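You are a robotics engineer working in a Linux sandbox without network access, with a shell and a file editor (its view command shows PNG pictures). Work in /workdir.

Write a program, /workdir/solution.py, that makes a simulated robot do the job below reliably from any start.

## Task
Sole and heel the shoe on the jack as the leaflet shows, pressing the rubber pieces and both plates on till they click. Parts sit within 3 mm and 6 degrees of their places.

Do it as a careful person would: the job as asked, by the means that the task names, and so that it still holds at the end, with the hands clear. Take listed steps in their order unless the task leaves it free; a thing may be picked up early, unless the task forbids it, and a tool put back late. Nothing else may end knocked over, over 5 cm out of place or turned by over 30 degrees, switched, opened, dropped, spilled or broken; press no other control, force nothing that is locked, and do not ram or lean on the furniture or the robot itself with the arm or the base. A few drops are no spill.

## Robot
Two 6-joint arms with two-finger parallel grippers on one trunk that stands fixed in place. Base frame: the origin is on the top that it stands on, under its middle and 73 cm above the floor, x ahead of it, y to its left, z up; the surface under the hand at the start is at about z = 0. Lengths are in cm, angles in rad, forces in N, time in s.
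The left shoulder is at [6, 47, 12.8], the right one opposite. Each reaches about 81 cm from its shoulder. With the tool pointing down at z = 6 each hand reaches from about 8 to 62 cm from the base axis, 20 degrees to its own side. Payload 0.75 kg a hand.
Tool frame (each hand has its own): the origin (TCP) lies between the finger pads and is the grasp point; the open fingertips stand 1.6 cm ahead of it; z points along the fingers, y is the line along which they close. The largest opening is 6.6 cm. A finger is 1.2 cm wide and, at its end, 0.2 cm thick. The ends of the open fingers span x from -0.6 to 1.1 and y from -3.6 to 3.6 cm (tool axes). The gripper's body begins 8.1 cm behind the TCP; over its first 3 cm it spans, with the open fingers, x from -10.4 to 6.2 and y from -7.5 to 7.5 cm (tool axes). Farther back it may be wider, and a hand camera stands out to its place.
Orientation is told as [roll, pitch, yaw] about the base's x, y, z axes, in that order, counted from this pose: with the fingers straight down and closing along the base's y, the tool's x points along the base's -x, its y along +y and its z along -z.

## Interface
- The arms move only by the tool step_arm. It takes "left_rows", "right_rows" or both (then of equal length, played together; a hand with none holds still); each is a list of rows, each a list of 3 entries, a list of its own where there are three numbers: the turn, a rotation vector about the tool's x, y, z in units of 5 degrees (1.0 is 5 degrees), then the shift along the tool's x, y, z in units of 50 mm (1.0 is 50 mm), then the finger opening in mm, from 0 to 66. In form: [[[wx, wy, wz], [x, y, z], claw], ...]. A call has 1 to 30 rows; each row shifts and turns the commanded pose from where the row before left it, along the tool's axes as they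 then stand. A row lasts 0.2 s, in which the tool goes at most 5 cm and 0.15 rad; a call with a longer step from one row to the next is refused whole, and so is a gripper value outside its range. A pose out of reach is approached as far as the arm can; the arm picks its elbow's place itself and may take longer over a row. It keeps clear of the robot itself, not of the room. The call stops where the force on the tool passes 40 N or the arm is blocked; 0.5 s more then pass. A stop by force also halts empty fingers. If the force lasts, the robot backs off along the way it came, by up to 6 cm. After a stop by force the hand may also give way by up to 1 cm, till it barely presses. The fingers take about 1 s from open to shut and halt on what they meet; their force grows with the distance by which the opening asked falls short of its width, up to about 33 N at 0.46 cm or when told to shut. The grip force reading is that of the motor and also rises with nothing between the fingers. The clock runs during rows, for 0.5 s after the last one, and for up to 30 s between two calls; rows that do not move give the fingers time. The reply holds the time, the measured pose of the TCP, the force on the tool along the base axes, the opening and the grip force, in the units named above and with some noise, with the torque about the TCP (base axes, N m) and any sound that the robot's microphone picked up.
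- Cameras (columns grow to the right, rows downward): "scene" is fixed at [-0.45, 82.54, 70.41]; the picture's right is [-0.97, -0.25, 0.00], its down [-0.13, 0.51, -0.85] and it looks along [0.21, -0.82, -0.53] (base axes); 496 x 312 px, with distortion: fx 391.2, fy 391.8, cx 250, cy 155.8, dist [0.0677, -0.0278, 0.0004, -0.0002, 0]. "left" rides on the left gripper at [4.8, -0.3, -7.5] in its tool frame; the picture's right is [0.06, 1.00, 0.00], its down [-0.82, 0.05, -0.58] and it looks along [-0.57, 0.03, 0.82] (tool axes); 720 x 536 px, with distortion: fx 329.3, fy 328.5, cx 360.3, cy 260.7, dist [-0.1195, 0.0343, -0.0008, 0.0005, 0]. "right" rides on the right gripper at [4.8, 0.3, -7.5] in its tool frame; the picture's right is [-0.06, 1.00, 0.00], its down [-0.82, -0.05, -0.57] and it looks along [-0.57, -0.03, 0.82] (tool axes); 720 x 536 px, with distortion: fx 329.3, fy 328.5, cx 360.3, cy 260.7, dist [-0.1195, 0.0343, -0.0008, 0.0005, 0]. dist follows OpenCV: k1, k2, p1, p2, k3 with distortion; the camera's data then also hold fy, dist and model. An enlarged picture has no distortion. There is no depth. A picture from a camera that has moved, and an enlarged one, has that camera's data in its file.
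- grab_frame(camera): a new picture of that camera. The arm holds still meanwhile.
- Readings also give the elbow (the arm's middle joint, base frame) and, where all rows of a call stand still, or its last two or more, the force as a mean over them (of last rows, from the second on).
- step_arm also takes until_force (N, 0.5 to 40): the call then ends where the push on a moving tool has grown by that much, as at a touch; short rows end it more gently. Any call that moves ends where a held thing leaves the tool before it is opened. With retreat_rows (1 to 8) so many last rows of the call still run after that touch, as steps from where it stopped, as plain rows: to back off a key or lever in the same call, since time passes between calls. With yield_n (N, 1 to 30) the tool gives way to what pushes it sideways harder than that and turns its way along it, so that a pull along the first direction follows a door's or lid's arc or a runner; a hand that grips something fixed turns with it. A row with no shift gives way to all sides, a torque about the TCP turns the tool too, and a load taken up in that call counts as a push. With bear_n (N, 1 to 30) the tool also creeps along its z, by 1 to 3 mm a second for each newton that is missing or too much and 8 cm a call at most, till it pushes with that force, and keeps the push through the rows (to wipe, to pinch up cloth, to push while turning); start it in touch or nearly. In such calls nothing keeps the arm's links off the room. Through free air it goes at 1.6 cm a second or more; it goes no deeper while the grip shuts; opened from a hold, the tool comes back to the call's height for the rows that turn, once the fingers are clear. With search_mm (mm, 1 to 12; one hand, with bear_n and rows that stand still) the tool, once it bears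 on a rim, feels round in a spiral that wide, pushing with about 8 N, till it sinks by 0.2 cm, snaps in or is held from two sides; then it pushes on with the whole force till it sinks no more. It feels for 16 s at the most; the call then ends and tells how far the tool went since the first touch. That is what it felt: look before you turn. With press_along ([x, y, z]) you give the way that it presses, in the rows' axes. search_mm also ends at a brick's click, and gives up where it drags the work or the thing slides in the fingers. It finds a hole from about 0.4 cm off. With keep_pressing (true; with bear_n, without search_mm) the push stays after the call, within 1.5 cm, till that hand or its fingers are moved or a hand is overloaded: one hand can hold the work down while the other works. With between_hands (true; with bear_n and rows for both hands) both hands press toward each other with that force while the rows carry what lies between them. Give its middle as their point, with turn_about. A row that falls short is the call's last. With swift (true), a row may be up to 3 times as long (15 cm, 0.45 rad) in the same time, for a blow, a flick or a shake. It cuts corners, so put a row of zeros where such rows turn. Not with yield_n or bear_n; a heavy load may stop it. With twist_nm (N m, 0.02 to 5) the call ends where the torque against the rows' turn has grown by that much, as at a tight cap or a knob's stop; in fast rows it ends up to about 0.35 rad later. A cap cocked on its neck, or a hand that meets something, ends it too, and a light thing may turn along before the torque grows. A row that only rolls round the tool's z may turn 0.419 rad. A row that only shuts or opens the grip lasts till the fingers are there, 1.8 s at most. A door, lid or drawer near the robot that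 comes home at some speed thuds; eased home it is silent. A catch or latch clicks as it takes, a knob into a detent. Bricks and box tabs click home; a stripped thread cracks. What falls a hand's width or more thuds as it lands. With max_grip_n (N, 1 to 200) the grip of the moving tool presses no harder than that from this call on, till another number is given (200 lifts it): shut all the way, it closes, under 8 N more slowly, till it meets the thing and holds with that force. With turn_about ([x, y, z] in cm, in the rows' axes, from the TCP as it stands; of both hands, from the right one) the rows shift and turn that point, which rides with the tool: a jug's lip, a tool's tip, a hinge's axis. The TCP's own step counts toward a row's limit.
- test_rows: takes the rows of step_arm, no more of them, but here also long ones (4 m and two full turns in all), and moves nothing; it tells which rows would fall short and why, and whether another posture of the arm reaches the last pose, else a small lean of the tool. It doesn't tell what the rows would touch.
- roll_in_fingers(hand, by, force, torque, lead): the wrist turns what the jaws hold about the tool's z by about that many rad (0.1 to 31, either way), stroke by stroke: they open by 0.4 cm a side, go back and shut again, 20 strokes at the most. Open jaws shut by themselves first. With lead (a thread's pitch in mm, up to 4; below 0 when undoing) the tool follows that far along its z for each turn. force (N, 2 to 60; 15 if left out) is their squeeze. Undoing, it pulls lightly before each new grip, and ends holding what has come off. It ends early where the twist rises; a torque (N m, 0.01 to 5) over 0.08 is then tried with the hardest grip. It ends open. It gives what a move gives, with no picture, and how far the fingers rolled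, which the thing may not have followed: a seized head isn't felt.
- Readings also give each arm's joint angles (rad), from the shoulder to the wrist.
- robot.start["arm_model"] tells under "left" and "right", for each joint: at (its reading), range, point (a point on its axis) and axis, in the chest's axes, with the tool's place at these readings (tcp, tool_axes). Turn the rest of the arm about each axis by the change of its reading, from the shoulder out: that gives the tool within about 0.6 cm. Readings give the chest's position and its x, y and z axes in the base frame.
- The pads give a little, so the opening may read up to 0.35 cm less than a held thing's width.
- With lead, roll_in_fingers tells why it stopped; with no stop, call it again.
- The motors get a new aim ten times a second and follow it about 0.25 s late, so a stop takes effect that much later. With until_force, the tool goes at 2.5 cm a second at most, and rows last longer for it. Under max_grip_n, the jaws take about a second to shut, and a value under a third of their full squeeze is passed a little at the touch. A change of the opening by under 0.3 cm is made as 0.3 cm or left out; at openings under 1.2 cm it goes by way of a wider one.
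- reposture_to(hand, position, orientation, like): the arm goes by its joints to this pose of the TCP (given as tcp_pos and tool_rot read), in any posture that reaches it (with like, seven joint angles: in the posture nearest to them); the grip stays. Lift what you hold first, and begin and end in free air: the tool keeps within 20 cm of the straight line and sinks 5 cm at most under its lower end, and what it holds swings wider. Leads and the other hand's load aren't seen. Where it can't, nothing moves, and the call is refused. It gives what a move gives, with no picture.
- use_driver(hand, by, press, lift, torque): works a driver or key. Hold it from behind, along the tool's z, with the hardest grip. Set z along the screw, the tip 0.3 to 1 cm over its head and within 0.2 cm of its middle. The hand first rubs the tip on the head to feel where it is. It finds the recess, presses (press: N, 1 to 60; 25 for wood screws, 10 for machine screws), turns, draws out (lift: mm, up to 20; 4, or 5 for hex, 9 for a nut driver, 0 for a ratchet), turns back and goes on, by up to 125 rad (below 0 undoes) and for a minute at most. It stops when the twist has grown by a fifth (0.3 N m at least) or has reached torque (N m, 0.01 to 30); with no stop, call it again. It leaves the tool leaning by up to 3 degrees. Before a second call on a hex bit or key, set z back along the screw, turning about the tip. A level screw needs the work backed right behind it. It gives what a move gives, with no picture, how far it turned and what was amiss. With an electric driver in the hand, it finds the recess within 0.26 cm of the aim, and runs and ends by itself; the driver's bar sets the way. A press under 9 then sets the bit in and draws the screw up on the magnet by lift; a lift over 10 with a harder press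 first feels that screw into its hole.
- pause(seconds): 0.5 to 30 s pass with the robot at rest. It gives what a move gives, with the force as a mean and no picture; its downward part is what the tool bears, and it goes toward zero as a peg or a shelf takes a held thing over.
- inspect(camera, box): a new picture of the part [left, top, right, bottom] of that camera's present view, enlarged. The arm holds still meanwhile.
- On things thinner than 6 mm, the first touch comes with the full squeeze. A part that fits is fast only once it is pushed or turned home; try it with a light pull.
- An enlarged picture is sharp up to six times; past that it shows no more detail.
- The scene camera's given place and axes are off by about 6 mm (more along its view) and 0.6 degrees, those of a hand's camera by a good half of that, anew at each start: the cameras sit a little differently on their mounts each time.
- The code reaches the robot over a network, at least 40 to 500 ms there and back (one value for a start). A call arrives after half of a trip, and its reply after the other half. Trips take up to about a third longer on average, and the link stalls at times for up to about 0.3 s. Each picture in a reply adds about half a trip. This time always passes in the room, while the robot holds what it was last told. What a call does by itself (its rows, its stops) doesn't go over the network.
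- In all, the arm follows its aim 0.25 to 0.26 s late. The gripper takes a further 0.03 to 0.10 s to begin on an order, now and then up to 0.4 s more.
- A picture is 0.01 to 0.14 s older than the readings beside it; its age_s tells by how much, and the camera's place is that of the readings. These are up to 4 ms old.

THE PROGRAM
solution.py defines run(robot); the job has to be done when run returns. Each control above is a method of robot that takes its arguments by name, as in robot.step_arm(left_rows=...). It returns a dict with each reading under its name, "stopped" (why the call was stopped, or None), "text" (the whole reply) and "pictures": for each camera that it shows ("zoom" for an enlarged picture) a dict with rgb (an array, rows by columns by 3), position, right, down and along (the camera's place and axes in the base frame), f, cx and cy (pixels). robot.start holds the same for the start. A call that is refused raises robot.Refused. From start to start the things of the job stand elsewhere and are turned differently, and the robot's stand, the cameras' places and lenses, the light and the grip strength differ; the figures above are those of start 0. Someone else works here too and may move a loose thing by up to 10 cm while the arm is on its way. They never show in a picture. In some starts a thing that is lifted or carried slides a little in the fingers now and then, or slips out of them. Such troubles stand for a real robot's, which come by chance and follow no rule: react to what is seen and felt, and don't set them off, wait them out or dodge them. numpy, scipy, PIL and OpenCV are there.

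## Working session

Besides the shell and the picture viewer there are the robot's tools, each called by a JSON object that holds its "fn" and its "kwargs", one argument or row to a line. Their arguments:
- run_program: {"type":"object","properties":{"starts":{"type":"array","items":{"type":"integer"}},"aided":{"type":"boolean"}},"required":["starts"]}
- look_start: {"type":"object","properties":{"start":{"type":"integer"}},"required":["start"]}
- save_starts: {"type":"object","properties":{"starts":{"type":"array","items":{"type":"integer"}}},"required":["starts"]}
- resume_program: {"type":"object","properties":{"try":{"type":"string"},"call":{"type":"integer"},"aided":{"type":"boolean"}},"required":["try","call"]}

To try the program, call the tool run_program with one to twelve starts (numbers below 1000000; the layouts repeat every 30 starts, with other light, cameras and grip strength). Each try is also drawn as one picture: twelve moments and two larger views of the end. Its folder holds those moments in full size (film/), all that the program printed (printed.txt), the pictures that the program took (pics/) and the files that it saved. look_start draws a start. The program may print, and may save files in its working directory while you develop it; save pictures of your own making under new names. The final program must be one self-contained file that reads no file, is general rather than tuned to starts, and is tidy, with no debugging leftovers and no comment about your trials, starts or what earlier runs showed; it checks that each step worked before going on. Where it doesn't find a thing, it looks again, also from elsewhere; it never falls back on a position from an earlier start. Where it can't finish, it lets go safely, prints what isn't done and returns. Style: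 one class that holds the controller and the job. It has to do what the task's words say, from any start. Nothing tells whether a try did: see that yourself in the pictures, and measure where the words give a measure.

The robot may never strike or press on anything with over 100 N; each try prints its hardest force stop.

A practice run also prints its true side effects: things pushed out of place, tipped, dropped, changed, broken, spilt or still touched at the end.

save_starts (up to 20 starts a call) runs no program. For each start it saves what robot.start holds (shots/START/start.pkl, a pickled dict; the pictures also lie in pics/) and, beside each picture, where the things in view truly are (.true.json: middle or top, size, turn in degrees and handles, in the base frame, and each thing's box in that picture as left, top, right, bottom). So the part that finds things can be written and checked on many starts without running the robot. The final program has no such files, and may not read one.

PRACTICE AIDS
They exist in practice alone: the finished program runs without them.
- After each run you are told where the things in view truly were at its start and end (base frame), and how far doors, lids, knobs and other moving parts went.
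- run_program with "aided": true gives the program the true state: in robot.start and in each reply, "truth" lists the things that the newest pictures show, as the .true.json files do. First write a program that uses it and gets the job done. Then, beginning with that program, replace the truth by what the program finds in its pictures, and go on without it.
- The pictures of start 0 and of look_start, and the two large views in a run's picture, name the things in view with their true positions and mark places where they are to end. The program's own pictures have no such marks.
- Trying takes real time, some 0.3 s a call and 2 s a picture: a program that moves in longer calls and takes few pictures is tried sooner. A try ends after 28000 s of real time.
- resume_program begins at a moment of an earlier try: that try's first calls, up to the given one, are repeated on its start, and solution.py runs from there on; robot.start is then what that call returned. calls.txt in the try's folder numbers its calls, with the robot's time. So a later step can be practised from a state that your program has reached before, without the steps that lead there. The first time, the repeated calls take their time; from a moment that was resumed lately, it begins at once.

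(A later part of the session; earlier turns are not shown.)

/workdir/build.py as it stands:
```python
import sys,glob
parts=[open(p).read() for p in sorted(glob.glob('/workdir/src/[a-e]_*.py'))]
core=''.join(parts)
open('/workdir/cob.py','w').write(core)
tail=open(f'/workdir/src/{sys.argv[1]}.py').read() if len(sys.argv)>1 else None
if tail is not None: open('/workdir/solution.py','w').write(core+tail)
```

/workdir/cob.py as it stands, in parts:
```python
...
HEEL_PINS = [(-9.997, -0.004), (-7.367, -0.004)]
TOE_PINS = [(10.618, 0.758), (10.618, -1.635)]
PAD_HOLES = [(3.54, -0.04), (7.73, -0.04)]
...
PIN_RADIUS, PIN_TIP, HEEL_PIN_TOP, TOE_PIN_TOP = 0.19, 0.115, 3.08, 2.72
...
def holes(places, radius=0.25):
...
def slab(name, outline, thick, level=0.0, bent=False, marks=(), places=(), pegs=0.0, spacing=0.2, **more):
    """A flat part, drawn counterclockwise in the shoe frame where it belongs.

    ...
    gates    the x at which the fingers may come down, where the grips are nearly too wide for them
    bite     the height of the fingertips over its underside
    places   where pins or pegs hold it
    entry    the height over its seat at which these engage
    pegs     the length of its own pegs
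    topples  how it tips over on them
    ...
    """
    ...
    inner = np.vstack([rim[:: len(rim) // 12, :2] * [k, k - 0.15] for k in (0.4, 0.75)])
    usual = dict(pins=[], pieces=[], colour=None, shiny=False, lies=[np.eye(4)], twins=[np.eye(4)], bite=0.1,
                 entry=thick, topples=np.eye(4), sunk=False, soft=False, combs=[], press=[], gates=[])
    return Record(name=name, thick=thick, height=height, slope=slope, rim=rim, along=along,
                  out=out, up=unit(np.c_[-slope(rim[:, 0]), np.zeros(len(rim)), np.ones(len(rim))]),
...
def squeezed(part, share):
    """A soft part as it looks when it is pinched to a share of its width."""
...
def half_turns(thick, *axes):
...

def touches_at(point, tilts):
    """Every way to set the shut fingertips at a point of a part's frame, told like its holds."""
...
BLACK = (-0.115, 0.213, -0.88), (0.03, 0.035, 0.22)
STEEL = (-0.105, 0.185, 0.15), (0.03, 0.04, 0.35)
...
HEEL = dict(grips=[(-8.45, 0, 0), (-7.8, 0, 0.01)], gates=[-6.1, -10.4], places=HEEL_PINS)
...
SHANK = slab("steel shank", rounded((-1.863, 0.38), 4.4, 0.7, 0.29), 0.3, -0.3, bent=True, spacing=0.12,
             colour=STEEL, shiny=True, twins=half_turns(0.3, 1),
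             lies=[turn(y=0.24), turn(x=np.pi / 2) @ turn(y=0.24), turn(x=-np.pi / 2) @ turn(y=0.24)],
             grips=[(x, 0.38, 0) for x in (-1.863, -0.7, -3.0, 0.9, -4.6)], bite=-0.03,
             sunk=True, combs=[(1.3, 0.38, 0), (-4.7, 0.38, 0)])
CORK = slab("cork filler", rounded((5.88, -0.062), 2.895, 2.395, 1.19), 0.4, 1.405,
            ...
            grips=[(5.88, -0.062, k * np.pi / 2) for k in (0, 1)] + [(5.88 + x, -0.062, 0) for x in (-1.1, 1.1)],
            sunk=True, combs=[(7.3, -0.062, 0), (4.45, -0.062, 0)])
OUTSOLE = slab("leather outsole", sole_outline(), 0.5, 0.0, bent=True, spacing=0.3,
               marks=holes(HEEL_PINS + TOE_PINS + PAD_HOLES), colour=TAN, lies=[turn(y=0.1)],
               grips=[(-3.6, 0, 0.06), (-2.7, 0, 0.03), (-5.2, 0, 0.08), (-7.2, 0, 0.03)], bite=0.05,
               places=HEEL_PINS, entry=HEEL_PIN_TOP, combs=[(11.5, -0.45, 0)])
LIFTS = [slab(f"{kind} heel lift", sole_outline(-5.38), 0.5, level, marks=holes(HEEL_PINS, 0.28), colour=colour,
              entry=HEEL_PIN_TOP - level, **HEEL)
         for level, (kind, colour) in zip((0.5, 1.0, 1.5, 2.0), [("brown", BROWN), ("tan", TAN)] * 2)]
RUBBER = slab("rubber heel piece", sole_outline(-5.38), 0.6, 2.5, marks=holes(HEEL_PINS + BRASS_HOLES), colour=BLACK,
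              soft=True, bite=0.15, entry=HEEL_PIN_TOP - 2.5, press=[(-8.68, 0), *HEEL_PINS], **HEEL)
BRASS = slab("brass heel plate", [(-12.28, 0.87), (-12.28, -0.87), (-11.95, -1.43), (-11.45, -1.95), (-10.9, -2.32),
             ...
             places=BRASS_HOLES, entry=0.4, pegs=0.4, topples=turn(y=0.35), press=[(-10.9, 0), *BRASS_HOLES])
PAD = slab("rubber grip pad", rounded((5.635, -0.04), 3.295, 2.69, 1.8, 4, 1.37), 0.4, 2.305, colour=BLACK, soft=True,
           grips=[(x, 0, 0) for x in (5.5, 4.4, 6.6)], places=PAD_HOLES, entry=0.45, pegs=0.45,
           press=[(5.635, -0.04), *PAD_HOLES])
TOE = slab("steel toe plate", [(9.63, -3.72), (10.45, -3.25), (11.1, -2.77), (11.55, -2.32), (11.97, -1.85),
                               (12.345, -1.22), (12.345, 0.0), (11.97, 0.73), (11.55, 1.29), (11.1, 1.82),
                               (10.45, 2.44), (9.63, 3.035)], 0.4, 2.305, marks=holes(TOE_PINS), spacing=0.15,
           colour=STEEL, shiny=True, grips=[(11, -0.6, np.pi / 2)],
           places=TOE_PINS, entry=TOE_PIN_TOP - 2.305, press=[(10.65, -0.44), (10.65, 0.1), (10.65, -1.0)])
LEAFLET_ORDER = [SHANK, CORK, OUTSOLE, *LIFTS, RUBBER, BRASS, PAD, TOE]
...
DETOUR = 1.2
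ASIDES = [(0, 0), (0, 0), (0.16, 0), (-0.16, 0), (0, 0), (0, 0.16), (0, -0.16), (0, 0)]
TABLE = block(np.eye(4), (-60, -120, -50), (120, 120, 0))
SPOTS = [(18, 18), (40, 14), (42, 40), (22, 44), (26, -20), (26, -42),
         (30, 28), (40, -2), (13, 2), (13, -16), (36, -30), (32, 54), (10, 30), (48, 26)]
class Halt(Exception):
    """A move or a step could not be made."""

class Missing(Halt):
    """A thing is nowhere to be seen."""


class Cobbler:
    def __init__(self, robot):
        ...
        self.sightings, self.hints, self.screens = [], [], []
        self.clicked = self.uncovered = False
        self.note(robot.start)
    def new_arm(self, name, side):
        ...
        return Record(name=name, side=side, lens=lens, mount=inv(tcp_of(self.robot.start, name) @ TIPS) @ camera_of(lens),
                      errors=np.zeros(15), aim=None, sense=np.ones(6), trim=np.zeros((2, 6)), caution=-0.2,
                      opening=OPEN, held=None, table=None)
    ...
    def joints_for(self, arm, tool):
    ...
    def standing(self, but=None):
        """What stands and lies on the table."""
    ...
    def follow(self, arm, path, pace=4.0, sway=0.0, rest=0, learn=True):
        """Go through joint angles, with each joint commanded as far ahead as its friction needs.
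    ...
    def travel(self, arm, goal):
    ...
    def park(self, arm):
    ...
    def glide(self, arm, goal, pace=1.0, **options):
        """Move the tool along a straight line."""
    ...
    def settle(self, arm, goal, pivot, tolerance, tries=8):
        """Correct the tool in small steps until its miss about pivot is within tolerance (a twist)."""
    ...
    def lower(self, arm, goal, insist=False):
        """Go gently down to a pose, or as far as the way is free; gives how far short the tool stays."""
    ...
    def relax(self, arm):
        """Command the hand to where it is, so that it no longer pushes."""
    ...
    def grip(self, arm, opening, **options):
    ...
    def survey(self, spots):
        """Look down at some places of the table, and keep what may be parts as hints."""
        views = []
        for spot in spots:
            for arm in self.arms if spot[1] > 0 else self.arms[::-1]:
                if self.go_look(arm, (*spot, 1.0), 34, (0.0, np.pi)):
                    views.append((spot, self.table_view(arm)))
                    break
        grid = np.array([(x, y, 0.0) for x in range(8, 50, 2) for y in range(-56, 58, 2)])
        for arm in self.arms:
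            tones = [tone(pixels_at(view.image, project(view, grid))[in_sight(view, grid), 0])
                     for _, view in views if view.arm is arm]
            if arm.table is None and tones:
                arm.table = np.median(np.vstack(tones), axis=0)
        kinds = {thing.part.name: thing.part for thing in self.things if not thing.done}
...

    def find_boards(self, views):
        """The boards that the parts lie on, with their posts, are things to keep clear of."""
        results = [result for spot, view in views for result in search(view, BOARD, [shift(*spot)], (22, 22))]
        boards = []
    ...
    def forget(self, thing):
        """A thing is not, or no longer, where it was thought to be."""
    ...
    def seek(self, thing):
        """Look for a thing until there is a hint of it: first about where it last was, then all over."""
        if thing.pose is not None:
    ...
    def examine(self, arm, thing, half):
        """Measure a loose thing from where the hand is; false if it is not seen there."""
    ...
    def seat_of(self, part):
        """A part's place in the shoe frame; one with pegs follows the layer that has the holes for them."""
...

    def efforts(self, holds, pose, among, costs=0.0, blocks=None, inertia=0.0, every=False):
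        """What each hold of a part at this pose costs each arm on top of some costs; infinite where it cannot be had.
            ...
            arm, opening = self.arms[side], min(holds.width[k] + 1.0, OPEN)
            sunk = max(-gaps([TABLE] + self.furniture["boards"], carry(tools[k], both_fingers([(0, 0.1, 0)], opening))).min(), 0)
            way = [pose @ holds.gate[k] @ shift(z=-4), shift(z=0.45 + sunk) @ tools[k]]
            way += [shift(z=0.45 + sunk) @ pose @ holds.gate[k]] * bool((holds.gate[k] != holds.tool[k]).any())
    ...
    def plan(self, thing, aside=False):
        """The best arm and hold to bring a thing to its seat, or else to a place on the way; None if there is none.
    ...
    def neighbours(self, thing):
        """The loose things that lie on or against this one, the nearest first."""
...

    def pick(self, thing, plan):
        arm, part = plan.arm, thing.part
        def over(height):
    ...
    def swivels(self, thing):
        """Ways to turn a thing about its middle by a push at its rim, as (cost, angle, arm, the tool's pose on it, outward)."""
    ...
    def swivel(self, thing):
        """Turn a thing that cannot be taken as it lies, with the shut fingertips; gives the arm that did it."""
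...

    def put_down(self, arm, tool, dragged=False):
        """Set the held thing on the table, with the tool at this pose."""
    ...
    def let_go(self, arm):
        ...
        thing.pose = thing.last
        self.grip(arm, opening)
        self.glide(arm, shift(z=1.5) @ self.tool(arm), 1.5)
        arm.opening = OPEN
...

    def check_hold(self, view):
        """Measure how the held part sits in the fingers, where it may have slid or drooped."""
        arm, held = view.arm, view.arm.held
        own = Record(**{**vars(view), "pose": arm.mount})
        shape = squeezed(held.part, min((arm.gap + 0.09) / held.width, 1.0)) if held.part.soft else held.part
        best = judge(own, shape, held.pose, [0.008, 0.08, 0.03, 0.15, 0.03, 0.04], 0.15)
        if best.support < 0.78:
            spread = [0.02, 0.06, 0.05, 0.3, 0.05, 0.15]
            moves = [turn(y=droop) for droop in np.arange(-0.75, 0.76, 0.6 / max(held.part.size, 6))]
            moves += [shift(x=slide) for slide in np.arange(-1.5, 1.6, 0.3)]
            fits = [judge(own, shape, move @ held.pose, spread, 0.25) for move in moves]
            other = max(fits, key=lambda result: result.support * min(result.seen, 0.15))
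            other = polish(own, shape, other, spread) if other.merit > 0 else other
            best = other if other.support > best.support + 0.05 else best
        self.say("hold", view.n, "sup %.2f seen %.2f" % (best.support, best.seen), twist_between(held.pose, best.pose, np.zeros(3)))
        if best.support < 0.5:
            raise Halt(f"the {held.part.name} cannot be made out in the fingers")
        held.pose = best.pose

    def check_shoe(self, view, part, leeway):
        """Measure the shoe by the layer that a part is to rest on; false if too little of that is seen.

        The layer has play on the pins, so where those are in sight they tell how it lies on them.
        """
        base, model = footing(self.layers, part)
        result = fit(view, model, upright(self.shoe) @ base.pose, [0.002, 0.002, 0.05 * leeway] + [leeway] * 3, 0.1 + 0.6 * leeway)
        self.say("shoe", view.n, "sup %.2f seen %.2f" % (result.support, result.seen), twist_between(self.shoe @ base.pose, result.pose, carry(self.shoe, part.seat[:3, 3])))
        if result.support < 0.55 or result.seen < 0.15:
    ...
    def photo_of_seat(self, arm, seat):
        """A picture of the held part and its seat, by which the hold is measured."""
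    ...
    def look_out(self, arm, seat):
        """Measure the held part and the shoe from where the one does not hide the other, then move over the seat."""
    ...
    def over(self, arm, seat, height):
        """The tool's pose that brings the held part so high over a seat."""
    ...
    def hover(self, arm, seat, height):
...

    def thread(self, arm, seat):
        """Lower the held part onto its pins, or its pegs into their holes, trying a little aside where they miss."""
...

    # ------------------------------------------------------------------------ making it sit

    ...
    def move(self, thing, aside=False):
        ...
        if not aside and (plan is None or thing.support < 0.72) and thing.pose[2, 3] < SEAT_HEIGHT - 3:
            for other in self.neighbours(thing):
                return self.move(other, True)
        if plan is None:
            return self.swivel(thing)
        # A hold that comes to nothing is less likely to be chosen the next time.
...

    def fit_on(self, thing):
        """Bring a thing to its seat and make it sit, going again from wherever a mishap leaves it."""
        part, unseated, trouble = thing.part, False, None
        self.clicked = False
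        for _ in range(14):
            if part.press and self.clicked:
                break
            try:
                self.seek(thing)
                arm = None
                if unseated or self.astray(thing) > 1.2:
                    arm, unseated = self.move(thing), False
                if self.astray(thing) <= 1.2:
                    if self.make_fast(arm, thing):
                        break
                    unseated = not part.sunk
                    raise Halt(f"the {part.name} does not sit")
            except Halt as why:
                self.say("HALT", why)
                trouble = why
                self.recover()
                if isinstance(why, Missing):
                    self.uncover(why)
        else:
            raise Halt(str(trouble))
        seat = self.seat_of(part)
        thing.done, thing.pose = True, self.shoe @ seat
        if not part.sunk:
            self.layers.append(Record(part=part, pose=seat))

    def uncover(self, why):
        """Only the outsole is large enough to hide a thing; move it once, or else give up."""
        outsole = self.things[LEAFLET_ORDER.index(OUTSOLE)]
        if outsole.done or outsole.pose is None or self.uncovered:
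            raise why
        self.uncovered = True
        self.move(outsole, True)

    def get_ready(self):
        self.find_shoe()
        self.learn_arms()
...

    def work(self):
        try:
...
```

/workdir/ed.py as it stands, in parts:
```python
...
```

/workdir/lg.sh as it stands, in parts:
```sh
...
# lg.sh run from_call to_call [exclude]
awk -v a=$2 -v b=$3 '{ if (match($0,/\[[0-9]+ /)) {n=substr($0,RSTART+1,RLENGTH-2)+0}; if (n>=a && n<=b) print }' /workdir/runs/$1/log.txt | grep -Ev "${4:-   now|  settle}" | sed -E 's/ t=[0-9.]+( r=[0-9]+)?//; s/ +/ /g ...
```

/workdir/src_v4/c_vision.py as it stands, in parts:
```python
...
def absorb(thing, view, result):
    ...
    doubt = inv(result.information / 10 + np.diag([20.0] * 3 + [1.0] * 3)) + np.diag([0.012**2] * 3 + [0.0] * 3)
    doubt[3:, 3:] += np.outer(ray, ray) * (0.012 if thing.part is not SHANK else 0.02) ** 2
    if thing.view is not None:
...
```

```bash
cd /workdir && ls runs | tail -8; grep -E "thread|HALT|gripped|at part|press|snap" runs/032_start3/log.txt | sed -E 's/ t=[0-9.]+( r=[0-9]+)?//; s/ +/ /g; s/\b0\./\./g; s/([0-9]\.[0-9]{3})[0-9]+/\1/g; s/(\.[0-9]{3})[0-9]+/\1/g' | cut -c1-130 | head -90
```

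```text
027_start0
028_start0
029_start14
030_start0
031_start1
031_start14
032_start14
032_start3
[54] HALT the cork filler has moved
[66] at part [ .002 -.002 .002 .049 -.015 -.092] [3.2 .2 4.1]
[67] gripped 1.29 1.4 [ .001 .002 -. -.013 .011 .032] [ 1.7 -.5 7. ]
[113] at part [-.004 . . .002 -.015 -.046] [-2.5 -.3 4.2]
[114] gripped 4.68 4.79 [ .003 .001 .002 -.024 .024 .031] [-3.7 1.1 4.1]
[154] at part [ .003 .002 .001 -.029 .171 .024] [-1.6 -1.8 4.9]
[155] gripped 5.54 5.604 [-. -. . -.03 -.02 .031] [-2.6 1.5 7.1]
[163] thread (0, 0) miss .6 entry 3.08 [-.008 .006 2.417 -.008 .006 2.416]
[181] at part [-.007 -.003 .003 -.007 .121 -.006] [-7. -4. 2.]
[182] gripped 6.04 6.164 [ .002 .006 .003 -.16 -.11 .036] [-7.2 -1.6 1.7]
[196] thread (0, 0) miss 2.4 entry 2.58 [-.044 .073 1.415 -.044 .071 1.424]
[217] at part [ .002 -.006 .009 -.062 .05 .009] [-5.2 -6.2 1.9]
[218] gripped 6.04 6.164 [-.001 .002 -.001 -.032 -.077 -.039] [-4.2 -3.9 .2]
[228] thread (0, 0) miss .7 entry 2.08 [-.016 .028 1.643 -.016 .043 1.638]
[245] at part [ .009 .002 -. .003 .035 .072] [ 3.5 -20. -2.3]
[246] gripped 6.04 6.164 [-.001 -.003 .002 -.014 -.079 -.04 ] [ .5 -1.3 -.1]
[256] thread (0, 0) miss .5 entry 1.58 [.022 .068 1.09 .022 .073 1.09 ]
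[274] at part [ .001 . -.003 -.023 -.017 -.062] [-5. -4.7 3.1]
[275] gripped 6.04 6.164 [-. -. . -.03 -.032 .009] [-6.7 -5.6 2. ]
[286] thread (0, 0) miss .6 entry 1.08 [-.078 .119 1.028 -.079 .126 1.004]
[294] thread (0, 0) miss .7 entry 1.08 [-.127 .159 1.123 -.127 .162 1.082]
[302] thread (.16, 0) miss .9 entry 1.08 [.106 .057 .967 .106 .058 .937]
[309] thread (-.16, 0) miss .8 entry 1.08 [-.36 -.006 1.125 -.36 -.004 1.084]
[322] thread (0, 0) miss .9 entry 1.08 [ .017 -.054 .043 .017 -.053 .055]
[339] at part [-. .009 -.001 .035 .053 -.078] [ 5.3 7.7 -1.2]
[340] gripped 5.58 6.164 [-.002 .002 -. -.003 .01 -.025] [3.3 3.2 .5]
[357] at part [. . .008 .113 .087 .025] [-2.6 11.1 3.2]
[358] gripped 5.58 6.164 [-.001 .003 .002 -.073 .073 .01 ] [-1.8 7.6 2.8]
[367] thread (0, 0) miss .9 entry .58 [-.048 .053 .219 -.048 .054 .216]
[378] press .2 [-.005 -.002 .002 .073 -.037 .241] [ 3.6 -5.6 16.2]
[379] press .600 [-.016 -.009 .002 .085 -.054 .233] [ 2.6 -3.6 19.8]
[380] press 1.000 [-.021 -.011 .002 .088 -.052 .219] [ 2.7 -2.7 21.3]
 [381] step_arm ['heard: snap']
[381] press 1.400 [-.026 -.02 -.002 .083 -.021 .185] [ .9 -2.3 19.3]
[392] at part [ . -. .002 .015 -. -.074] [1.4 .1 5.9]
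[393] gripped 2.57 2.629 [ .004 -.003 . .035 .015 .041] [ .3 -1. 4.7]
[411] at part [ .001 -. -.008 -.163 -.067 -.4 ] [ 2.9 4.5 21.8]
[411] gripped 3.63 2.629 [-. . . -. -. .] [ 2.9 4.5 21.8]
[411] HALT the fingers missed the brass heel plate
[436] at part [ .005 .003 -.003 -.006 .075 -.314] [-2.3 13.1 7.8]
[436] gripped 3.63 2.629 [-. -. -. -. -. .] [-2.3 13.1 7.8]
[436] HALT the fingers missed the brass heel plate
[449] at part [-.001 -.001 -.004 -.056 .125 -.328] [ 1.7 3.4 20.4]
[449] gripped 3.63 2.629 [ . . . . -. -.] [ 1.7 3.4 20.4]
[449] HALT the fingers missed the brass heel plate
[468] at part [ .008 .003 -.004 -.092 .211 -.315] [ 3. 2.4 16.4]
[468] gripped 3.55 2.629 [-. -. -. . -. .] [ 3. 2.4 16.4]
[468] HALT the fingers missed the brass heel plate
[493] at part [ .008 .003 -.003 -.038 .249 -.187] [ .5 -1.3 7.9]
[494] gripped 2.54 2.629 [-.003 -.001 -.001 -.026 -.083 .049] [ .5 -1.5 6.5]
[505] thread (0, 0) miss .6 entry .40 [-.043 -.001 .45 -.04 -. .524]
[511] thread (0, 0) miss 1.0 entry .40 [ .016 -.05 .455 .018 -.05 .518]
[522] thread (.16, 0) miss 1.1 entry .40 [ .203 -.071 .511 .21 -.071 .545]
[529] thread (-.16, 0) miss .5 entry .40 [-.132 .044 .248 -.127 .044 .246]
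[538] thread (0, 0) miss .9 entry .40 [-.05 .072 .31 -.044 .072 .292]
[549] thread (0, .16) miss 1.8 entry .40 [-.045 .246 .189 -.049 .249 .307]
[557] thread (0, -.16) miss .6 entry .40 [ .01 -.129 .113 .017 -.129 .116]
[567] press .2 [-.005 -.004 .002 .003 -.045 .052] [ 4.7 -3.8 17.9]
 [568] step_arm ['heard: snap']
[568] press .600 [-.008 -.006 .001 -.025 -.014 -.01 ] [ 2.9 -1.6 20.1]
[579] at part [ .005 .002 -.007 .022 .054 .053] [-6.7 5.4 1.6]
[580] gripped 3.9 5.38 [ . .004 .006 -.048 .029 -.018] [-3. 2.2 2.3]
[580] HALT the fingers missed the rubber grip pad
[593] at part [ . -.005 .001 -.035 -.044 -.046] [ .5 -.3 5.2]
[594] gripped 3.9 5.38 [ .001 .001 .002 .024 -.025 .1 ] [ 1.9 -1.1 6.2]
[594] HALT the fingers missed the rubber grip pad
[609] at part [-.001 -.006 -.009 -.047 -.007 .113] [-2.1 .9 2.2]
[610] gripped 3.86 5.38 [-.001 .002 -.001 -.025 -.024 .034] [ 2.5 -.7 6.6]
[610] HALT the fingers missed the rubber grip pad
[628] at part [-.005 -.015 .004 -.043 .042 -.09 ] [-5.5 3.4 1.6]
[629] gripped 3.9 5.38 [-.004 .002 .007 -.012 .03 .025] [-7.3 4.5 1.1]
[629] HALT the fingers missed the rubber grip pad
[645] at part [ .002 .002 -.001 -.171 .051 .012] [ 8. -4.9 -5.3]
[646] gripped 3.86 5.38 [ .001 .001 .002 -.019 -.026 -.1 ] [ 8.3 -4.9 .2]
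[646] HALT the fingers missed the rubber grip pad
 self.say("HALT", why)
[662] at part [ .003 -. -.002 -.057 -.003 .04 ] [ 1.8 -.2 4.7]
[663] gripped 2.65 2.715 [. . . .02 .01 .052] [1. .5 7.7]
[671] thread (0, 0) miss .9 entry .42 [.024 .065 .376 .033 .065 .406]
[679] thread (0, 0) miss .7 entry .42 [-.009 -.028 .172 -.008 -.028 .169]
[691] press .2 [ .01 -.005 -. .067 .063 .128] [ 6.6 15.6 5.6]
[692] press .600 [ .017 -.009 -.001 .054 .065 .108] [ 3.8 7.1 15. ]
[693] press 1.000 [ .018 -.01 .004 .045 .087 .109] [ 2. 4. 18.2]
 [694] step_arm ['heard: snap']
[694] press 1.400 [ .028 -.013 .004 .052 .072 .008] [ 3.2 5.4 23.2]
```

```bash
cd /workdir && cp -r src src_v2 && cat > /tmp/e1.py <<'EOF'
from ed import *
# ---- parts
sub(B,'''    bite     the height of the fingertips over its underside
''','''    bite     the height of the fingertips over its underside
    deeper   how much farther they go where there is room under it
    squeeze  the most force to pinch it with
''')
sub(B,'''twins=[np.eye(4)], bite=0.1,
                 entry=thick, topples=np.eye(4), sunk=False, soft=False, combs=[], press=[], gates=[])''',
'''twins=[np.eye(4)], bite=0.1,
                 deeper=0.2, squeeze=200, entry=thick, topples=np.eye(4), sunk=False, soft=False, combs=[], press=[],
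                 gates=[])''')
sub(B,"bite=-0.03,\n","bite=-0.03, deeper=0.15,\n")
sub(B,"            sunk=True, combs=[(7.3","            deeper=0.3, sunk=True, combs=[(7.3")
sub(B,"               places=HEEL_PINS, entry=HEEL_PIN_TOP, combs","               deeper=0.45, places=HEEL_PINS, entry=HEEL_PIN_TOP, combs")
sub(B,"              entry=HEEL_PIN_TOP - level, **HEEL)","              deeper=0.55, entry=HEEL_PIN_TOP - level, **HEEL)")
sub(B,"soft=True, bite=0.15, entry","soft=True, bite=0.15, deeper=0.3, entry")
sub(B,'''1.8, 4, 1.37), 0.4, 2.305, colour=BLACK, soft=True,
           grips=[(x, 0, 0) for x in (5.5, 4.4, 6.6)], places=PAD_HOLES, entry=0.45, pegs=0.45,
           press=[(5.635, -0.04), *PAD_HOLES])''','''1.8, 4, 1.37), 0.5, 2.305, colour=BLACK, soft=True,
           grips=[(x, 0, 0) for x in (5.5, 4.4, 6.6)], squeeze=16, places=PAD_HOLES, entry=0.5, pegs=0.5,
           press=[(5.635, -0.04), *PAD_HOLES])''')
between(B,'TOE = slab(','           colour=STEEL, shiny=True, grips=[(11','''TOE = slab("steel toe plate", [(9.63, -3.755), (10.45, -3.28), (11.1, -2.795), (11.55, -2.34), (11.97, -1.865),
                               (12.345, -1.23), (12.345, 0.0), (11.97, 0.74), (11.55, 1.305), (11.1, 1.84),
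                               (10.45, 2.47), (9.63, 3.07)], 0.4, 2.305, marks=holes(TOE_PINS), spacing=0.15,
''')
between(B,'def touches_at(','TAN = (','''def touches_at(point, tilts, rim=None):
    """Every way to set the fingertips at a point of a part's frame, told like its holds.

    They are shut, or if the part's rim is given, spread as far as they both stay well on its face.
    """
    ways = list(itertools.product(np.arange(8) * np.pi / 4, tilts))
    frames = [shift(*point) @ turn(z=yaw) for yaw, _ in ways]
    tools = np.array([frame @ shift(-0.4 * np.tanh(tilt / 0.3), 0, 0.5 * abs(np.sin(tilt))) @ turn(y=tilt) @ DOWN
                      for frame, (_, tilt) in zip(frames, ways)])
    spreads = np.zeros(len(ways))
    if rim is not None:
        outlines = [np.abs(carry(inv(frame), rim)) for frame in frames]
        spreads = np.minimum([1.2 * outline[outline[:, 0] < 0.6, 1].min() for outline in outlines], 4.5)
    return Record(tool=tools, gate=tools, width=spreads - 1.0, up=np.tile([0, 0, 1], (len(ways), 1)),
                  cost=1 + tools[:, 2, 2] + 0.3 * (spreads.max() - spreads))


def fingertips(tool, opening):
    """The corners of both fingers' ends."""
    return carry(tool, both_fingers([(-0.5, 0.1, 0), (0.5, 0.1, 0)], opening))


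''')
# ---- vision
sub(C,'''(0.012 if thing.part is not SHANK else 0.02) ** 2''','''(0.02 if thing.part.shiny else 0.012) ** 2''')
s=open('src/c_vision.py').read().rstrip('\n')
open('src/c_vision.py','w').write(s+'''


def as_felt(view, pose, higher):
    """A pose put right by a height that was felt; a picture errs mostly along its line of sight."""
    ray = unit(pose[:3, 3] - view.pose[:3, 3])
    way = ray * ray[2] + [0, 0, 0.1]
    return shift(*way * higher / way[2]) @ pose
''')
# ---- control
sub(D,'''ASIDES = [(0, 0), (0, 0), (0.16, 0), (-0.16, 0), (0, 0), (0, 0.16), (0, -0.16), (0, 0)]
''','''ASIDES = np.array(list(itertools.product(np.linspace(-0.4, 0.4, 21), repeat=2)))
''')
sub(D,"caution=-0.2","caution=0.1")
# ---- job
sub(F,'''            sunk = max(-gaps([TABLE] + self.furniture["boards"], carry(tools[k], both_fingers([(0, 0.1, 0)], opening))).min(), 0)
''','''            sunk = max(-self.above_ground(fingertips(tools[k], opening)), 0)
''')
sub(F,'''    def efforts(self''','''    def above_ground(self, points):
        return gaps([TABLE] + self.furniture["boards"], points).min()

    def efforts(self''')
between(F,'    def pick(self','    def put_down(','''    def look_again(self, arm, thing):
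        """Measure a thing once more from close over it."""
        before = thing.pose
        if not self.examine(arm, thing, 1.0) or departure(thing.part, thing.pose, before) > 1.5:
            raise Halt(f"the {thing.part.name} has moved")
        thing.pose = min((thing.pose @ twin for twin in thing.part.twins), key=lambda pose: norm(pose - before))

    def feel_face(self, thing, plan):
        """Touch a plate with the shut fingertips, since pictures tell the height of shiny things poorly."""
        arm, opening = plan.arm, plan.arm.opening
        face = thing.pose @ shift(*(thing.part.thick - thing.part.bite) * plan.up) @ plan.tool
        arm.opening = 0.0
        self.settle(arm, shift(z=0.7) @ face, face[:3, 3], [0.03] * 3 + [0.1, 0.1, 0.2], 3)
        self.grip(arm, 0.0)
        height = thing.pose[2, 3] + self.lower(arm, shift(z=-0.5) @ face) - 0.5
        self.glide(arm, shift(z=1.1) @ face)
        self.grip(arm, opening)
        self.look_again(arm, thing)
        self.say("felt", "%.3f" % (height - thing.pose[2, 3]))
        thing.pose = as_felt(thing.view, thing.pose, height - thing.pose[2, 3])

    def straddle(self, thing, plan):
        """Bring the open fingers down on both sides of a thing: well past its edge, or else onto the ground."""
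        arm, part = plan.arm, thing.part
        ground = self.above_ground(fingertips(thing.pose @ plan.tool, arm.opening))
        grounded = ground < part.bite + 0.45
        if part.shiny and part.press and plan.seat is not None and not grounded:
            self.feel_face(thing, plan)
        tool, gate = thing.pose @ plan.tool, thing.pose @ plan.gate
        pivot, up = gate[:3, 3], thing.pose[:3, :3] @ plan.up
        self.settle(arm, shift(*(part.thick + 0.4) * up) @ gate, pivot, [0.015] * 3 + [0.08, 0.08, 0.3])
        if part.gates:
            if self.lower(arm, gate, True) > part.thick - part.bite:
                raise Halt(f"the fingers came down on the {part.name}")
            self.glide(arm, tool, 0.6, rest=1, learn=False)
            self.settle(arm, tool, pivot, [0.04] * 3 + [0.25, 0.25, 0.15], 3)
        if grounded:
            deep = shift(z=-0.3 - max(ground, 0)) @ tool
        else:
            deep = tool @ shift(z=part.deeper if plan.seat is not None else 0.55)
        short = self.lower(arm, deep, not grounded)
        if short < -0.12 or short > 0.12 and not grounded:
            self.settle(arm, deep, pivot, [0.03] * 3 + [0.15, 0.15, 0.08], 2)
        self.say("at part", "ground %.2f" % ground, twist_between(self.tool(arm), tool, pivot), arm.force)
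        if self.tool(arm)[2, 3] > deep[2, 3] + 0.12:
            self.relax(arm)
        if grounded and part.press:
            thing.pose = as_felt(thing.view, thing.pose, self.tool(arm)[2, 3] - tool[2, 3] + part.bite)

    def pick(self, thing, plan):
        arm, part = plan.arm, thing.part
        arm.opening = min(plan.width + 1.0, OPEN)
        self.travel(arm, self.joints_for(arm, thing.pose @ shift(*(part.thick + 1.0) * plan.up) @ plan.gate))
        self.look_again(arm, thing)
        self.straddle(thing, plan)
        tool, thing.view = self.tool(arm), None
        self.grip(arm, 0.0, max_grip_n=part.squeeze)
        self.say("gripped", arm.gap, plan.width, twist_between(self.tool(arm), tool, tool[:3, 3]), arm.force)
        if not max(plan.width * (1 - 0.25 * part.soft) - 0.6, 0.1) < arm.gap < plan.width + 0.35:
            raise Halt(f"the fingers missed the {part.name}")
        # The closing fingers centre the part and set its sides along their pads.
        pinch = inv(tool) @ thing.pose @ plan.tool
        pinch = shift(pinch[0, 3], 0, pinch[2, 3]) @ turn(y=turn_of(pinch)[1])
        arm.held = Record(thing=thing, part=part, pose=pinch @ inv(plan.tool), width=plan.width, gap=arm.gap,
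                          origin=thing.pose, taken=self.tool(arm), gauge=None)
        self.forget(thing)
        lift = 1.0 if plan.seat is None and plan.dragged else 3.3
        rim = carry(thing.last, part.rim)
        nearest = tower_gaps(arm.side, rim).argmin()
        away = unit((rim[nearest] - shoulder(arm.side)) * [1, 1, 0]) * np.clip(1.5 - tower_gaps(arm.side, rim)[nearest], 0, lift)
        self.glide(arm, shift(*lift * unit(thing.last[:3, :3] @ plan.up + [0, 0, 1]) + away) @ self.tool(arm))

    def nudges(self, thing):
        """Ways to turn a thing, or to draw it along the ground, under the fingertips so that it can be taken."""
        part, holds = thing.part, thing.holds
        others = self.standing(thing)
        blocks = [TABLE] + others
        pose = min((thing.pose @ flip for flip in half_turns(part.thick, 0)), key=slant)
        touches = touches_at((0, 0, part.thick), np.arange(-0.8, 0.81, 0.2), part.rim)
        first = self.efforts(touches, pose, True, touches.cost, blocks, every=True)
        body = np.vstack([part.rim[::3] + [0, 0, part.thick], part.inner])
        hindrance = min(gaps(others, carry(pose, body)).min(), 0.2)
        slides = [(0, 0)]
        if self.above_ground(carry(pose, part.rim)) < 0.6:
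            slides += [(far * np.cos(way), far * np.sin(way)) for far in (4, 8) for way in np.arange(8) * np.pi / 4]
        for (x, y), angle in itertools.product(slides, (0, -0.45, 0.45, -0.8, 0.8, -1.2, 1.2)):
            twist = np.r_[0, 0, angle, x, y, 0]
            moves = [twisted(np.eye(4), share * twist, pose[:3, 3]) for share in (1, 0.7, 0.35)]
            if not twist.any() or min(gaps(others, carry(move @ pose, body)).min() for move in moves) < hindrance:
                continue
            full, partly = (self.efforts(holds, move @ thing.pose, holds.up @ thing.pose[2, :3] > 0.55, holds.cost, blocks).min()
                            for move in moves[:2])
            costs = first + min(full, 9) + 0.3 * min(partly, 9)
            for move in moves[::2]:
                costs = costs + self.efforts(touches, move @ pose, np.isfinite(costs), touches.cost, blocks, every=True)
            side, k = np.unravel_index(costs.argmin(), costs.shape)
            if np.isfinite(costs.min()):
                yield Record(cost=costs.min() + 0.3 * abs(angle) + 0.05 * np.hypot(x, y), twist=twist, arm=self.arms[side],
                             tool=inv(thing.pose) @ pose @ touches.tool[k], opening=touches.width[k] + 1.0)

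    def nudge(self, thing):
        """Shift a thing that cannot be taken as it lies; gives the arm that did it."""
        stroke = min(self.nudges(thing), key=lambda way: way.cost, default=None)
        if stroke is None:
            raise Halt(f"there is no hold on the {thing.part.name}")
        arm = stroke.arm
        self.say("nudge", arm.name, stroke.twist, "cost %.2f opening %.1f" % (stroke.cost, stroke.opening), stroke.tool[:3, 2])
        self.park(self.other(arm))
        arm.opening = OPEN
        self.travel(arm, self.joints_for(arm, shift(z=2.0) @ thing.pose @ stroke.tool))
        self.look_again(arm, thing)
        tool, middle = thing.pose @ stroke.tool, thing.pose[:3, 3]
        self.grip(arm, stroke.opening)
        self.settle(arm, shift(z=0.7) @ tool, middle, [0.02] * 3 + [0.15, 0.15, 0.3], 4)
        pressed = shift(z=self.lower(arm, shift(z=-0.5) @ tool) - 0.9) @ tool
        self.follow(arm, [self.joints_for(arm, twisted(pressed, share * stroke.twist, middle))
                          for share in np.linspace(0, 1, 12)], 0.5, rest=1, learn=False)
        self.say("   nudged", twist_between(tool, self.tool(arm), middle), arm.force)
        thing.pose, thing.view = twisted(thing.pose, stroke.twist, middle), None
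        self.glide(arm, shift(z=3) @ self.tool(arm), learn=False)
        return arm

''')
sub(F,"        self.grip(arm, opening)\n        self.glide(arm, shift(z=1.5) @ self.tool(arm), 1.5)","        self.grip(arm, opening, max_grip_n=200)\n        self.glide(arm, shift(z=1.5) @ self.tool(arm), 1.5)")
sub(F,"return self.swivel(thing)","return self.nudge(thing)")
between(F,'    def check_hold(self','    def check_shoe(','''    def check_hold(self, view):
        """Measure how the held part sits in the fingers, where it may have slid or drooped."""
        arm, held = view.arm, view.arm.held
        own = Record(**{**vars(view), "pose": arm.mount})
        shape = squeezed(held.part, min((arm.gap + 0.09) / held.width, 1.0)) if held.part.soft else held.part
        depth, enough, margin = (0.04, 0.78, 0.07) if held.gauge is None else (0.004, 0.62, 0.15)
        best = judge(own, shape, held.pose, [0.008, 0.08, 0.03, 0.15, 0.03, depth], 0.15)
        if best.support < enough:
            spread, step = [0.02, 0.06, 0.05, 0.3, 0.05, 0.15], 0.6 / max(held.part.size, 3)
            moves = [turn(y=droop) for droop in np.arange(-0.75, 0.76, min(step, 0.1))]
            moves += [shift(x, 0, z) @ turn(y=droop) for x, z, droop in itertools.product(
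                np.arange(-1.2, 1.3, 0.3), (0, 0.3, 0.6), (-step, 0, step))]
            fits = [judge(own, shape, move @ held.pose, spread, 0.25) for move in moves]
            other = max(fits, key=lambda result: result.support * min(result.seen, 0.15))
            other = polish(own, shape, other, spread) if other.merit > 0 else other
            if other.support > best.support + margin:
                best, held.gauge = other, None
        self.say("hold", view.n, "sup %.2f seen %.2f" % (best.support, best.seen), twist_between(held.pose, best.pose, np.zeros(3)), held.gauge)
        if best.support < 0.45:
            raise Halt(f"the {held.part.name} cannot be made out in the fingers")
        held.pose = best.pose

''')
sub(F,'''        result = fit(view, model, upright(self.shoe) @ base.pose, [0.002, 0.002, 0.05 * leeway] + [leeway] * 3, 0.1 + 0.6 * leeway)
''','''        gauged = view.arm.held is not None and view.arm.held.gauge is not None
        spread = [0.002, 0.002, 0.05 * leeway, leeway, leeway, 0.003 if gauged else leeway]
        result = fit(view, model, upright(self.shoe) @ base.pose, spread, 0.1 + 0.6 * leeway)
''')
between(F,'    def thread(self','    # ------------------------------------------------------------------------ making it sit','''    def touch_down(self, arm, seat, aside):
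        """Lower the held part, a little aside of its seat, past where its pins or pegs engage or until they stop it.

        Gives how far each of them then is from where it belongs, and the picture that told this.
        """
        part, trial = arm.held.part, shift(*aside) @ seat
        places = carry(seat @ inv(part.seat), part.places)
        pivot = carry(self.shoe, places.mean(axis=0) + [0, 0, part.entry])
        miss = self.settle(arm, self.over(arm, trial, part.entry + 0.3), pivot,
                           [0.02, 0.02, 0.004 if part is OUTSOLE else 0.02, 0.05, 0.05, 0.15], 6)
        self.lower(arm, self.over(arm, trial, part.entry - 0.7))
        view = self.photo_of_seat(arm, seat)
        left = carry(inv(self.shoe) @ view.tool @ arm.held.pose @ inv(seat), places) - places
        self.say("thread", np.array(aside), "miss %.1f entry %.2f" % (miss, part.entry), left.ravel(), arm.force)
        return left, view

    def thread(self, arm, seat):
        """Set the held part onto its pins, or its pegs into their holes, trying the likeliest place after each miss.

        A part that goes in only a little way is first stood beside them, to gauge the height at which it is stopped.
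        """
        held, part = arm.held, arm.held.part
        odds, drift = (1 + np.square(ASIDES / 0.13).sum(axis=1)) ** -2, np.zeros(2)
        for attempt in range(12):
            if attempt % 6 == 0:
                held.gauge = None
                self.look_out(arm, seat)
            aim = ASIDES[gaussian_filter(odds.reshape(21, 21), 1.5).argmax()]
            self.hover(arm, shift(*aim - drift) @ seat, part.entry + 0.45)
            gauging = bool(part.press) and held.gauge is None
            aim = aim + [0.5 * gauging, 0]
            left, view = self.touch_down(arm, seat, aim - drift)
            place, heights = left[:, :2].mean(axis=0), left[:, 2]
            stopped = part.entry - 0.06 if held.gauge is None else held.gauge
            if part.press and self.clicked or not gauging and (heights < stopped - 0.14).all() and norm(place) < 0.6:
                break
            drift += 0.5 * np.clip(place - aim, -0.2, 0.2)
            if gauging:
                felt = as_felt(view, view.tool @ held.pose, part.entry - heights.mean())
                held.pose, held.gauge = inv(view.tool) @ felt, heights - heights.mean() + part.entry
            elif heights.mean() > part.entry + 0.15 and part.press:
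                held.gauge = None
            else:
                odds *= 1 - 0.9 * np.exp(-(norm(ASIDES - place, axis=1) / 0.11) ** 4)
            self.glide(arm, shift(z=1.0) @ self.tool(arm), learn=False)
        else:
            raise Halt(f"the {part.name} did not go onto its pins")
        if not part.press:
            self.slide_down(arm, shift(*place / 2) @ seat)
        self.relax(arm)

    def slide_down(self, arm, seat):
        """Lower a part along its pins as far as the fingertips leave room; the outsole meets two more on the way."""
        part = arm.held.part
        if part is OUTSOLE:
            self.glide(arm, self.over(arm, seat, 1.5), learn=False)
            self.photo_of_seat(arm, seat)
            self.settle(arm, self.over(arm, seat, 1.35), carry(self.shoe, part.places.mean(axis=0)),
                        [0.02, 0.01, 0.003, 0.1, 0.1, 0.2], 4)
        tips = fingertips(inv(arm.held.pose), arm.gap)
        self.lower(arm, self.over(arm, seat, max((part.height(tips[:, 0]) - tips[:, 2]).max(), 0.1)))

''')
sub(F,'''            for other in self.neighbours(thing):''','''            for other in self.neighbours(thing):''')
between(F,'    def fit_on(self','    def work(self','''    def fit_on(self, thing):
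        """Bring a thing to its seat and make it sit, going again from wherever a mishap leaves it."""
        part, unseated, trouble = thing.part, False, f"the {part.name} could not be brought to its seat"
        self.clicked, self.searches = False, 0
        for _ in range(16):
            try:
                if part.press and self.clicked:
                    break
                self.seek(thing)
                arm = None
                if unseated or self.astray(thing) > 1.2:
                    arm, unseated = self.move(thing), False
                if self.astray(thing) <= 1.2:
                    if self.make_fast(arm, thing):
                        break
                    unseated = not part.sunk
                    raise Halt(f"the {part.name} does not sit")
            except Halt as why:
                self.say("HALT", why)
                trouble = str(why)
                self.recover()
                if self.searches > 2:
                    raise
        else:
            raise Halt(trouble)
        seat = self.seat_of(part)
        thing.done, thing.pose = True, self.shoe @ seat
        if not part.sunk:
            self.layers.append(Record(part=part, pose=seat))

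    def get_ready(self):
        for step in (self.find_shoe, self.learn_arms, self.find_leaflet, self.find_boards):
            for tries_left in (2, 1, 0):
                try:
                    step()
                    break
                except Halt as why:
                    self.say("HALT", why)
                    if not tries_left:
                        raise
                    self.recover()

''')
sub(F,'''        for spot in spots:
            if thing.pose is not None:
                return
            self.survey([spot])
        if thing.pose is None:
            raise Missing(f"the {thing.part.name} was not found")
''','''        for spot in spots:
            if thing.pose is not None:
                return
            self.survey([np.add(spot, [(0, 0), (3, -4), (-2, 4)][self.searches])])
        if thing.pose is None:
            self.searches += 1
            outsole = self.things[LEAFLET_ORDER.index(OUTSOLE)]
            if self.searches == 1 and outsole.pose is not None and not outsole.done:
                self.move(outsole, True)
            raise Halt(f"the {thing.part.name} was not found")
''')
sub(F,'''"""Look for a thing until there is a hint of it: first about where it last was, then all over."""''','''"""Look for a thing until there is a hint of it: about where it last was, all over, and under the outsole."""''')
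sub(D,'''class Missing(Halt):
    """A thing is nowhere to be seen."""


''','')
sub(D,"self.clicked = self.uncovered = False","self.clicked, self.searches = False, 0")
sub(E,'''    def find_boards(self, views):
        """The boards that the parts lie on, with their posts, are things to keep clear of."""
''','''    def find_boards(self):
        """Survey the table; the boards that the parts lie on, with their posts, are things to keep clear of."""
        views = self.survey(SPOTS[:6])
''')
EOF
PYTHONPATH=. python /tmp/e1.py && sed -n 1,20p src/a_base.py && grep -n "minimum_filter1d\|maximum_filter1d" src/*.py; cat tplan.py | head -50
```

```text
"""Sole and heel the shoe on the jack, in the order of the leaflet.

Every thing is found by fitting its known outline to the edges in the hand cameras' pictures.
The shoe also serves as the target on which both arms calibrate their own joints. Lengths are
in cm, angles in rad, and poses are 4 x 4 matrices. A twist is a small motion: a turn about
a pivot, then a shift, both along the base axes.
"""
import functools
import itertools
import re
from types import SimpleNamespace as Record

import cv2
import numpy as np
from numpy.linalg import inv, norm
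from scipy.linalg import block_diag
from scipy.ndimage import gaussian_filter1d, maximum_filter1d, minimum_filter1d
from scipy.optimize import lsq_linear
from scipy.spatial.transform import Rotation

src/a_base.py:17:from scipy.ndimage import gaussian_filter1d, maximum_filter1d, minimum_filter1d
"""offline planner check with true layouts"""
from ld import *
import json,time,sys
class R:
    def __init__(s,k): s.start=pickle.load(open(f'shots/{k}/start.pkl','rb'))
def truth(k):
    T={}
    for f in glob.glob(f'shots/{k}/pics/*.true.json'):
        d=json.load(open(f))
        for t in (d if isinstance(d,list) else d.get('things',d)): T[(t['name'],tuple(t['centre']))]=t
    return list(T.values())
def world(k):
    c=Cobbler(R(k));c.say=lambda *a:None;T=truth(k);c.furniture['boards']=[]
    for t in T:
        pose=shift(*t['centre'])@turn(z=np.radians(t['yaw']))
        if t['name']=='lasted shoe': c.shoe=shift(*t['centre'][:2],13.35)@turn(z=np.radians(t['yaw']));c.furniture['shoe']=c.shoe_blocks()
        elif t['name']=='leaflet': c.furniture['leaflet']=[block(shift(z=-t['centre'][2])@pose@LEAFLET_FACE,(-21.5,-14.5,-10),(21.5,14.5,.5))]
        elif 'board' in t['name']:
            b=shift(z=-t['centre'][2])@pose;c.furniture['boards'].append(block(b,(-14,-9,0),(14,9,.8)))
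            if 'sole' in t['name']: c.furniture['posts']+=[block(b,(a,b_,0),(c_,d,top)) for a,b_,c_,d,top in SOLE_POSTS]
        else:
            th=[x for x in c.things if x.part.name==t['name'] and x.pose is None]
            if th:
                p=th[0].part;th[0].pose=pose@(p.lies[0] if p in (None,) or p is SHANK or p is OUTSOLE else np.eye(4))@shift(z=.385 if p is OUTSOLE else -(p.thick-p.pegs)/2)
                if p is SHANK: th[0].pose=shift(z=max(0,.2-th[0].pose[2,3]))@th[0].pose
    return c
if __name__=='__main__':
  for k in map(int,sys.argv[1:]) if len(sys.argv)>1 else range(30):
    c=world(k);L=[];t0=time.time()
    for th in c.things:
        p=th.part
        if th.pose is None: L.append('?');continue
        txt=''
        for leg in range(3):
            pl=c.plan(th)
            if pl is None:
                w=min(c.swivels(th),key=lambda w:w.cost,default=None)
                if w is not None: th.pose=th.pose@turn(z=w.angle);txt+='SW%.1f/'%w.angle;pl=c.plan(th)
            txt+='NONE' if pl is None else '%s%.0f(%.1f)'%(pl.arm.name[0],np.degrees(np.arccos(min(1,-(pl.up@pl.tool[:3,2])))),pl.cost)
            if pl is None or pl.seat is not None: break
            th.pose=pl.goal@(p.topples if not pl.dragged else np.eye(4));txt+='>%s%.0f,%.0f>'%('D'*pl.dragged,*pl.goal[:2,3])
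        L.append(p.name.split()[-2][:3]+':'+txt)
        th.pose=c.shoe@p.seat;th.done=True
    print(k,c.shoe[:2,3],' '.join(L),'%.0fs'%(time.time()-t0),flush=True)
```

```bash
cd /workdir && cat > /tmp/e2.py <<'EOF'
from ed import *
sub(A,"gaussian_filter1d, maximum_filter1d, minimum_filter1d","gaussian_filter, gaussian_filter1d")
sub(F,"grounded = ground < part.bite + 0.45","grounded = ground < part.bite + 0.35")
sub(F,'''        short = self.lower(arm, deep, not grounded)
        if short < -0.12 or short > 0.12 and not grounded:
''','''        if self.lower(arm, deep, not grounded) < -0.12:
''')
between(F,"            full, partly = (self.efforts","            side, k = np.unravel_index(costs.argmin(), costs.shape)\n            if np.isfinite(costs.min()):\n                yield Record(cost=costs.min() + 0.3",'''            full, partly = (self.efforts(holds, move @ thing.pose, holds.up @ thing.pose[2, :3] > 0.55, holds.cost, blocks).min()
                            for move in moves[:2])
            turning = [np.abs(np.subtract(*self.joints_for(arm, [pose, moves[0] @ pose] @ touches.tool[:, None]).swapaxes(0, 1)))
                       for arm in self.arms]
            costs = np.where(np.max(turning, axis=2) < 2.0, first + full + 0.3 * min(partly, 6), np.inf)
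            for move in moves[::2]:
                costs = costs + self.efforts(touches, move @ pose, np.isfinite(costs), touches.cost, blocks, every=True)
''')
sub(F,'''            turning = [np.abs(np.subtract(*self.joints_for(arm, [pose, moves[0] @ pose] @ touches.tool[:, None]).swapaxes(0, 1)))
                       for arm in self.arms]
''','''            tools = pose @ touches.tool
            turning = np.abs([self.joints_for(arm, moves[0] @ tools) - self.joints_for(arm, tools) for arm in self.arms])
''')
sub(F,"np.max(turning, axis=2)","turning.max(axis=2)")
sub(F,"for far in (4, 8) for way","for far in (4, 8, 12) for way")
s=open('tplan.py').read()
s=s.replace("""w=min(c.swivels(th),key=lambda w:w.cost,default=None)
                if w is not None: th.pose=th.pose@turn(z=w.angle);txt+='SW%.1f/'%w.angle;pl=c.plan(th)""","""w=min(c.nudges(th),key=lambda w:w.cost,default=None)
                if w is not None: th.pose=twisted(th.pose,w.twist,th.pose[:3,3]);txt+='NU%s,o%.1f,c%.1f/'%(w.twist[2:5],w.opening,w.cost);pl=c.plan(th)""")
open('tplan.py','w').write(s)
EOF
PYTHONPATH=. python /tmp/e2.py && python build.py x_first && (python tplan.py 14 19 23 > /tmp/t1.txt 2>&1 & python tplan.py 0 26 20 > /tmp/t2.txt 2>&1; wait); cat /tmp/t1.txt /tmp/t2.txt; grep -h "examine.*lift" runs/03[12]*/log.txt | sed -E 's/.*\[([^]]*)\] slant.*/\1/' | awk '{print $3}' | sort -n | awk '{a[NR]=$1} END {print a[1],a[int(NR/10)],a[int(NR/2)],a[int(NR*.9)],a[NR]}'
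```

```text
14 [27.5 -6. ] ste:l0(0.7) cor:l34(1.2) lea:l0(0.1) hee:r14(0.4) hee:r14(0.2) hee:r14(0.2) hee:NU[-0.8  0.   0. ],o3.9,c1.4/r7(1.8)>37,-28>r14(0.2) hee:NU[0.8 0.  0. ],o3.9,c0.9/r21(0.5) hee:r28(1.5) gri:l34(0.8) toe:r7(0.8) 23s
19 [27.5 -6. ] ste:l0(0.7) cor:l34(1.2) lea:l0(0.1) hee:r14(0.2) hee:r14(0.2) hee:r14(0.2) hee:r14(0.6) hee:NU[0.8 0.  0. ],o4.3,c0.8/r14(0.4) hee:r28(1.5) gri:l34(0.8) toe:r7(0.8) 14s
23 [27.5 -6. ] ste:l0(0.6) cor:l34(1.3) lea:l0(0.1) hee:r14(0.3) hee:r14(0.2) hee:r14(0.2) hee:NU[1.2 0.  0. ],o4.3,c0.8/r14(0.2) hee:r14(0.9) hee:r28(1.5) gri:l34(0.8) toe:r7(0.8) 15s
0 [27.5 -6. ] ste:l0(0.7) cor:l34(1.2) lea:l7(1.6)>D11,14>l7(0.2) hee:r14(0.2) hee:r14(0.2) hee:r14(0.2) hee:r21(0.4) hee:NU[1.2 0.  0. ],o4.3,c0.7/r14(0.3) hee:r34(1.2) gri:l34(0.8) toe:r7(0.8) 17s
26 [22.5 -1. ] ste:l0(0.9) cor:l21(0.8) lea:l14(0.4) hee:r21(0.3) hee:r21(0.3) hee:r21(0.3) hee:r21(0.5) hee:NU[1.2 0.  0. ],o4.3,c0.4/r21(0.4) hee:r14(1.6)>37,-4>l7(0.4) gri:l21(0.3) toe:r14(0.9) 18s
20 [27.5  4. ] ste:l0(0.7) cor:l14(0.7) lea:l0(0.0) hee:r34(0.8) hee:r34(0.8) hee:r34(0.8) hee:r34(0.9) hee:r34(0.9) hee:r0(1.6)>17,-12>l0(0.3) gri:l14(0.2) toe:r0(0.8) 13s
1.723 1.734 1.831 1.942 1.997
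```

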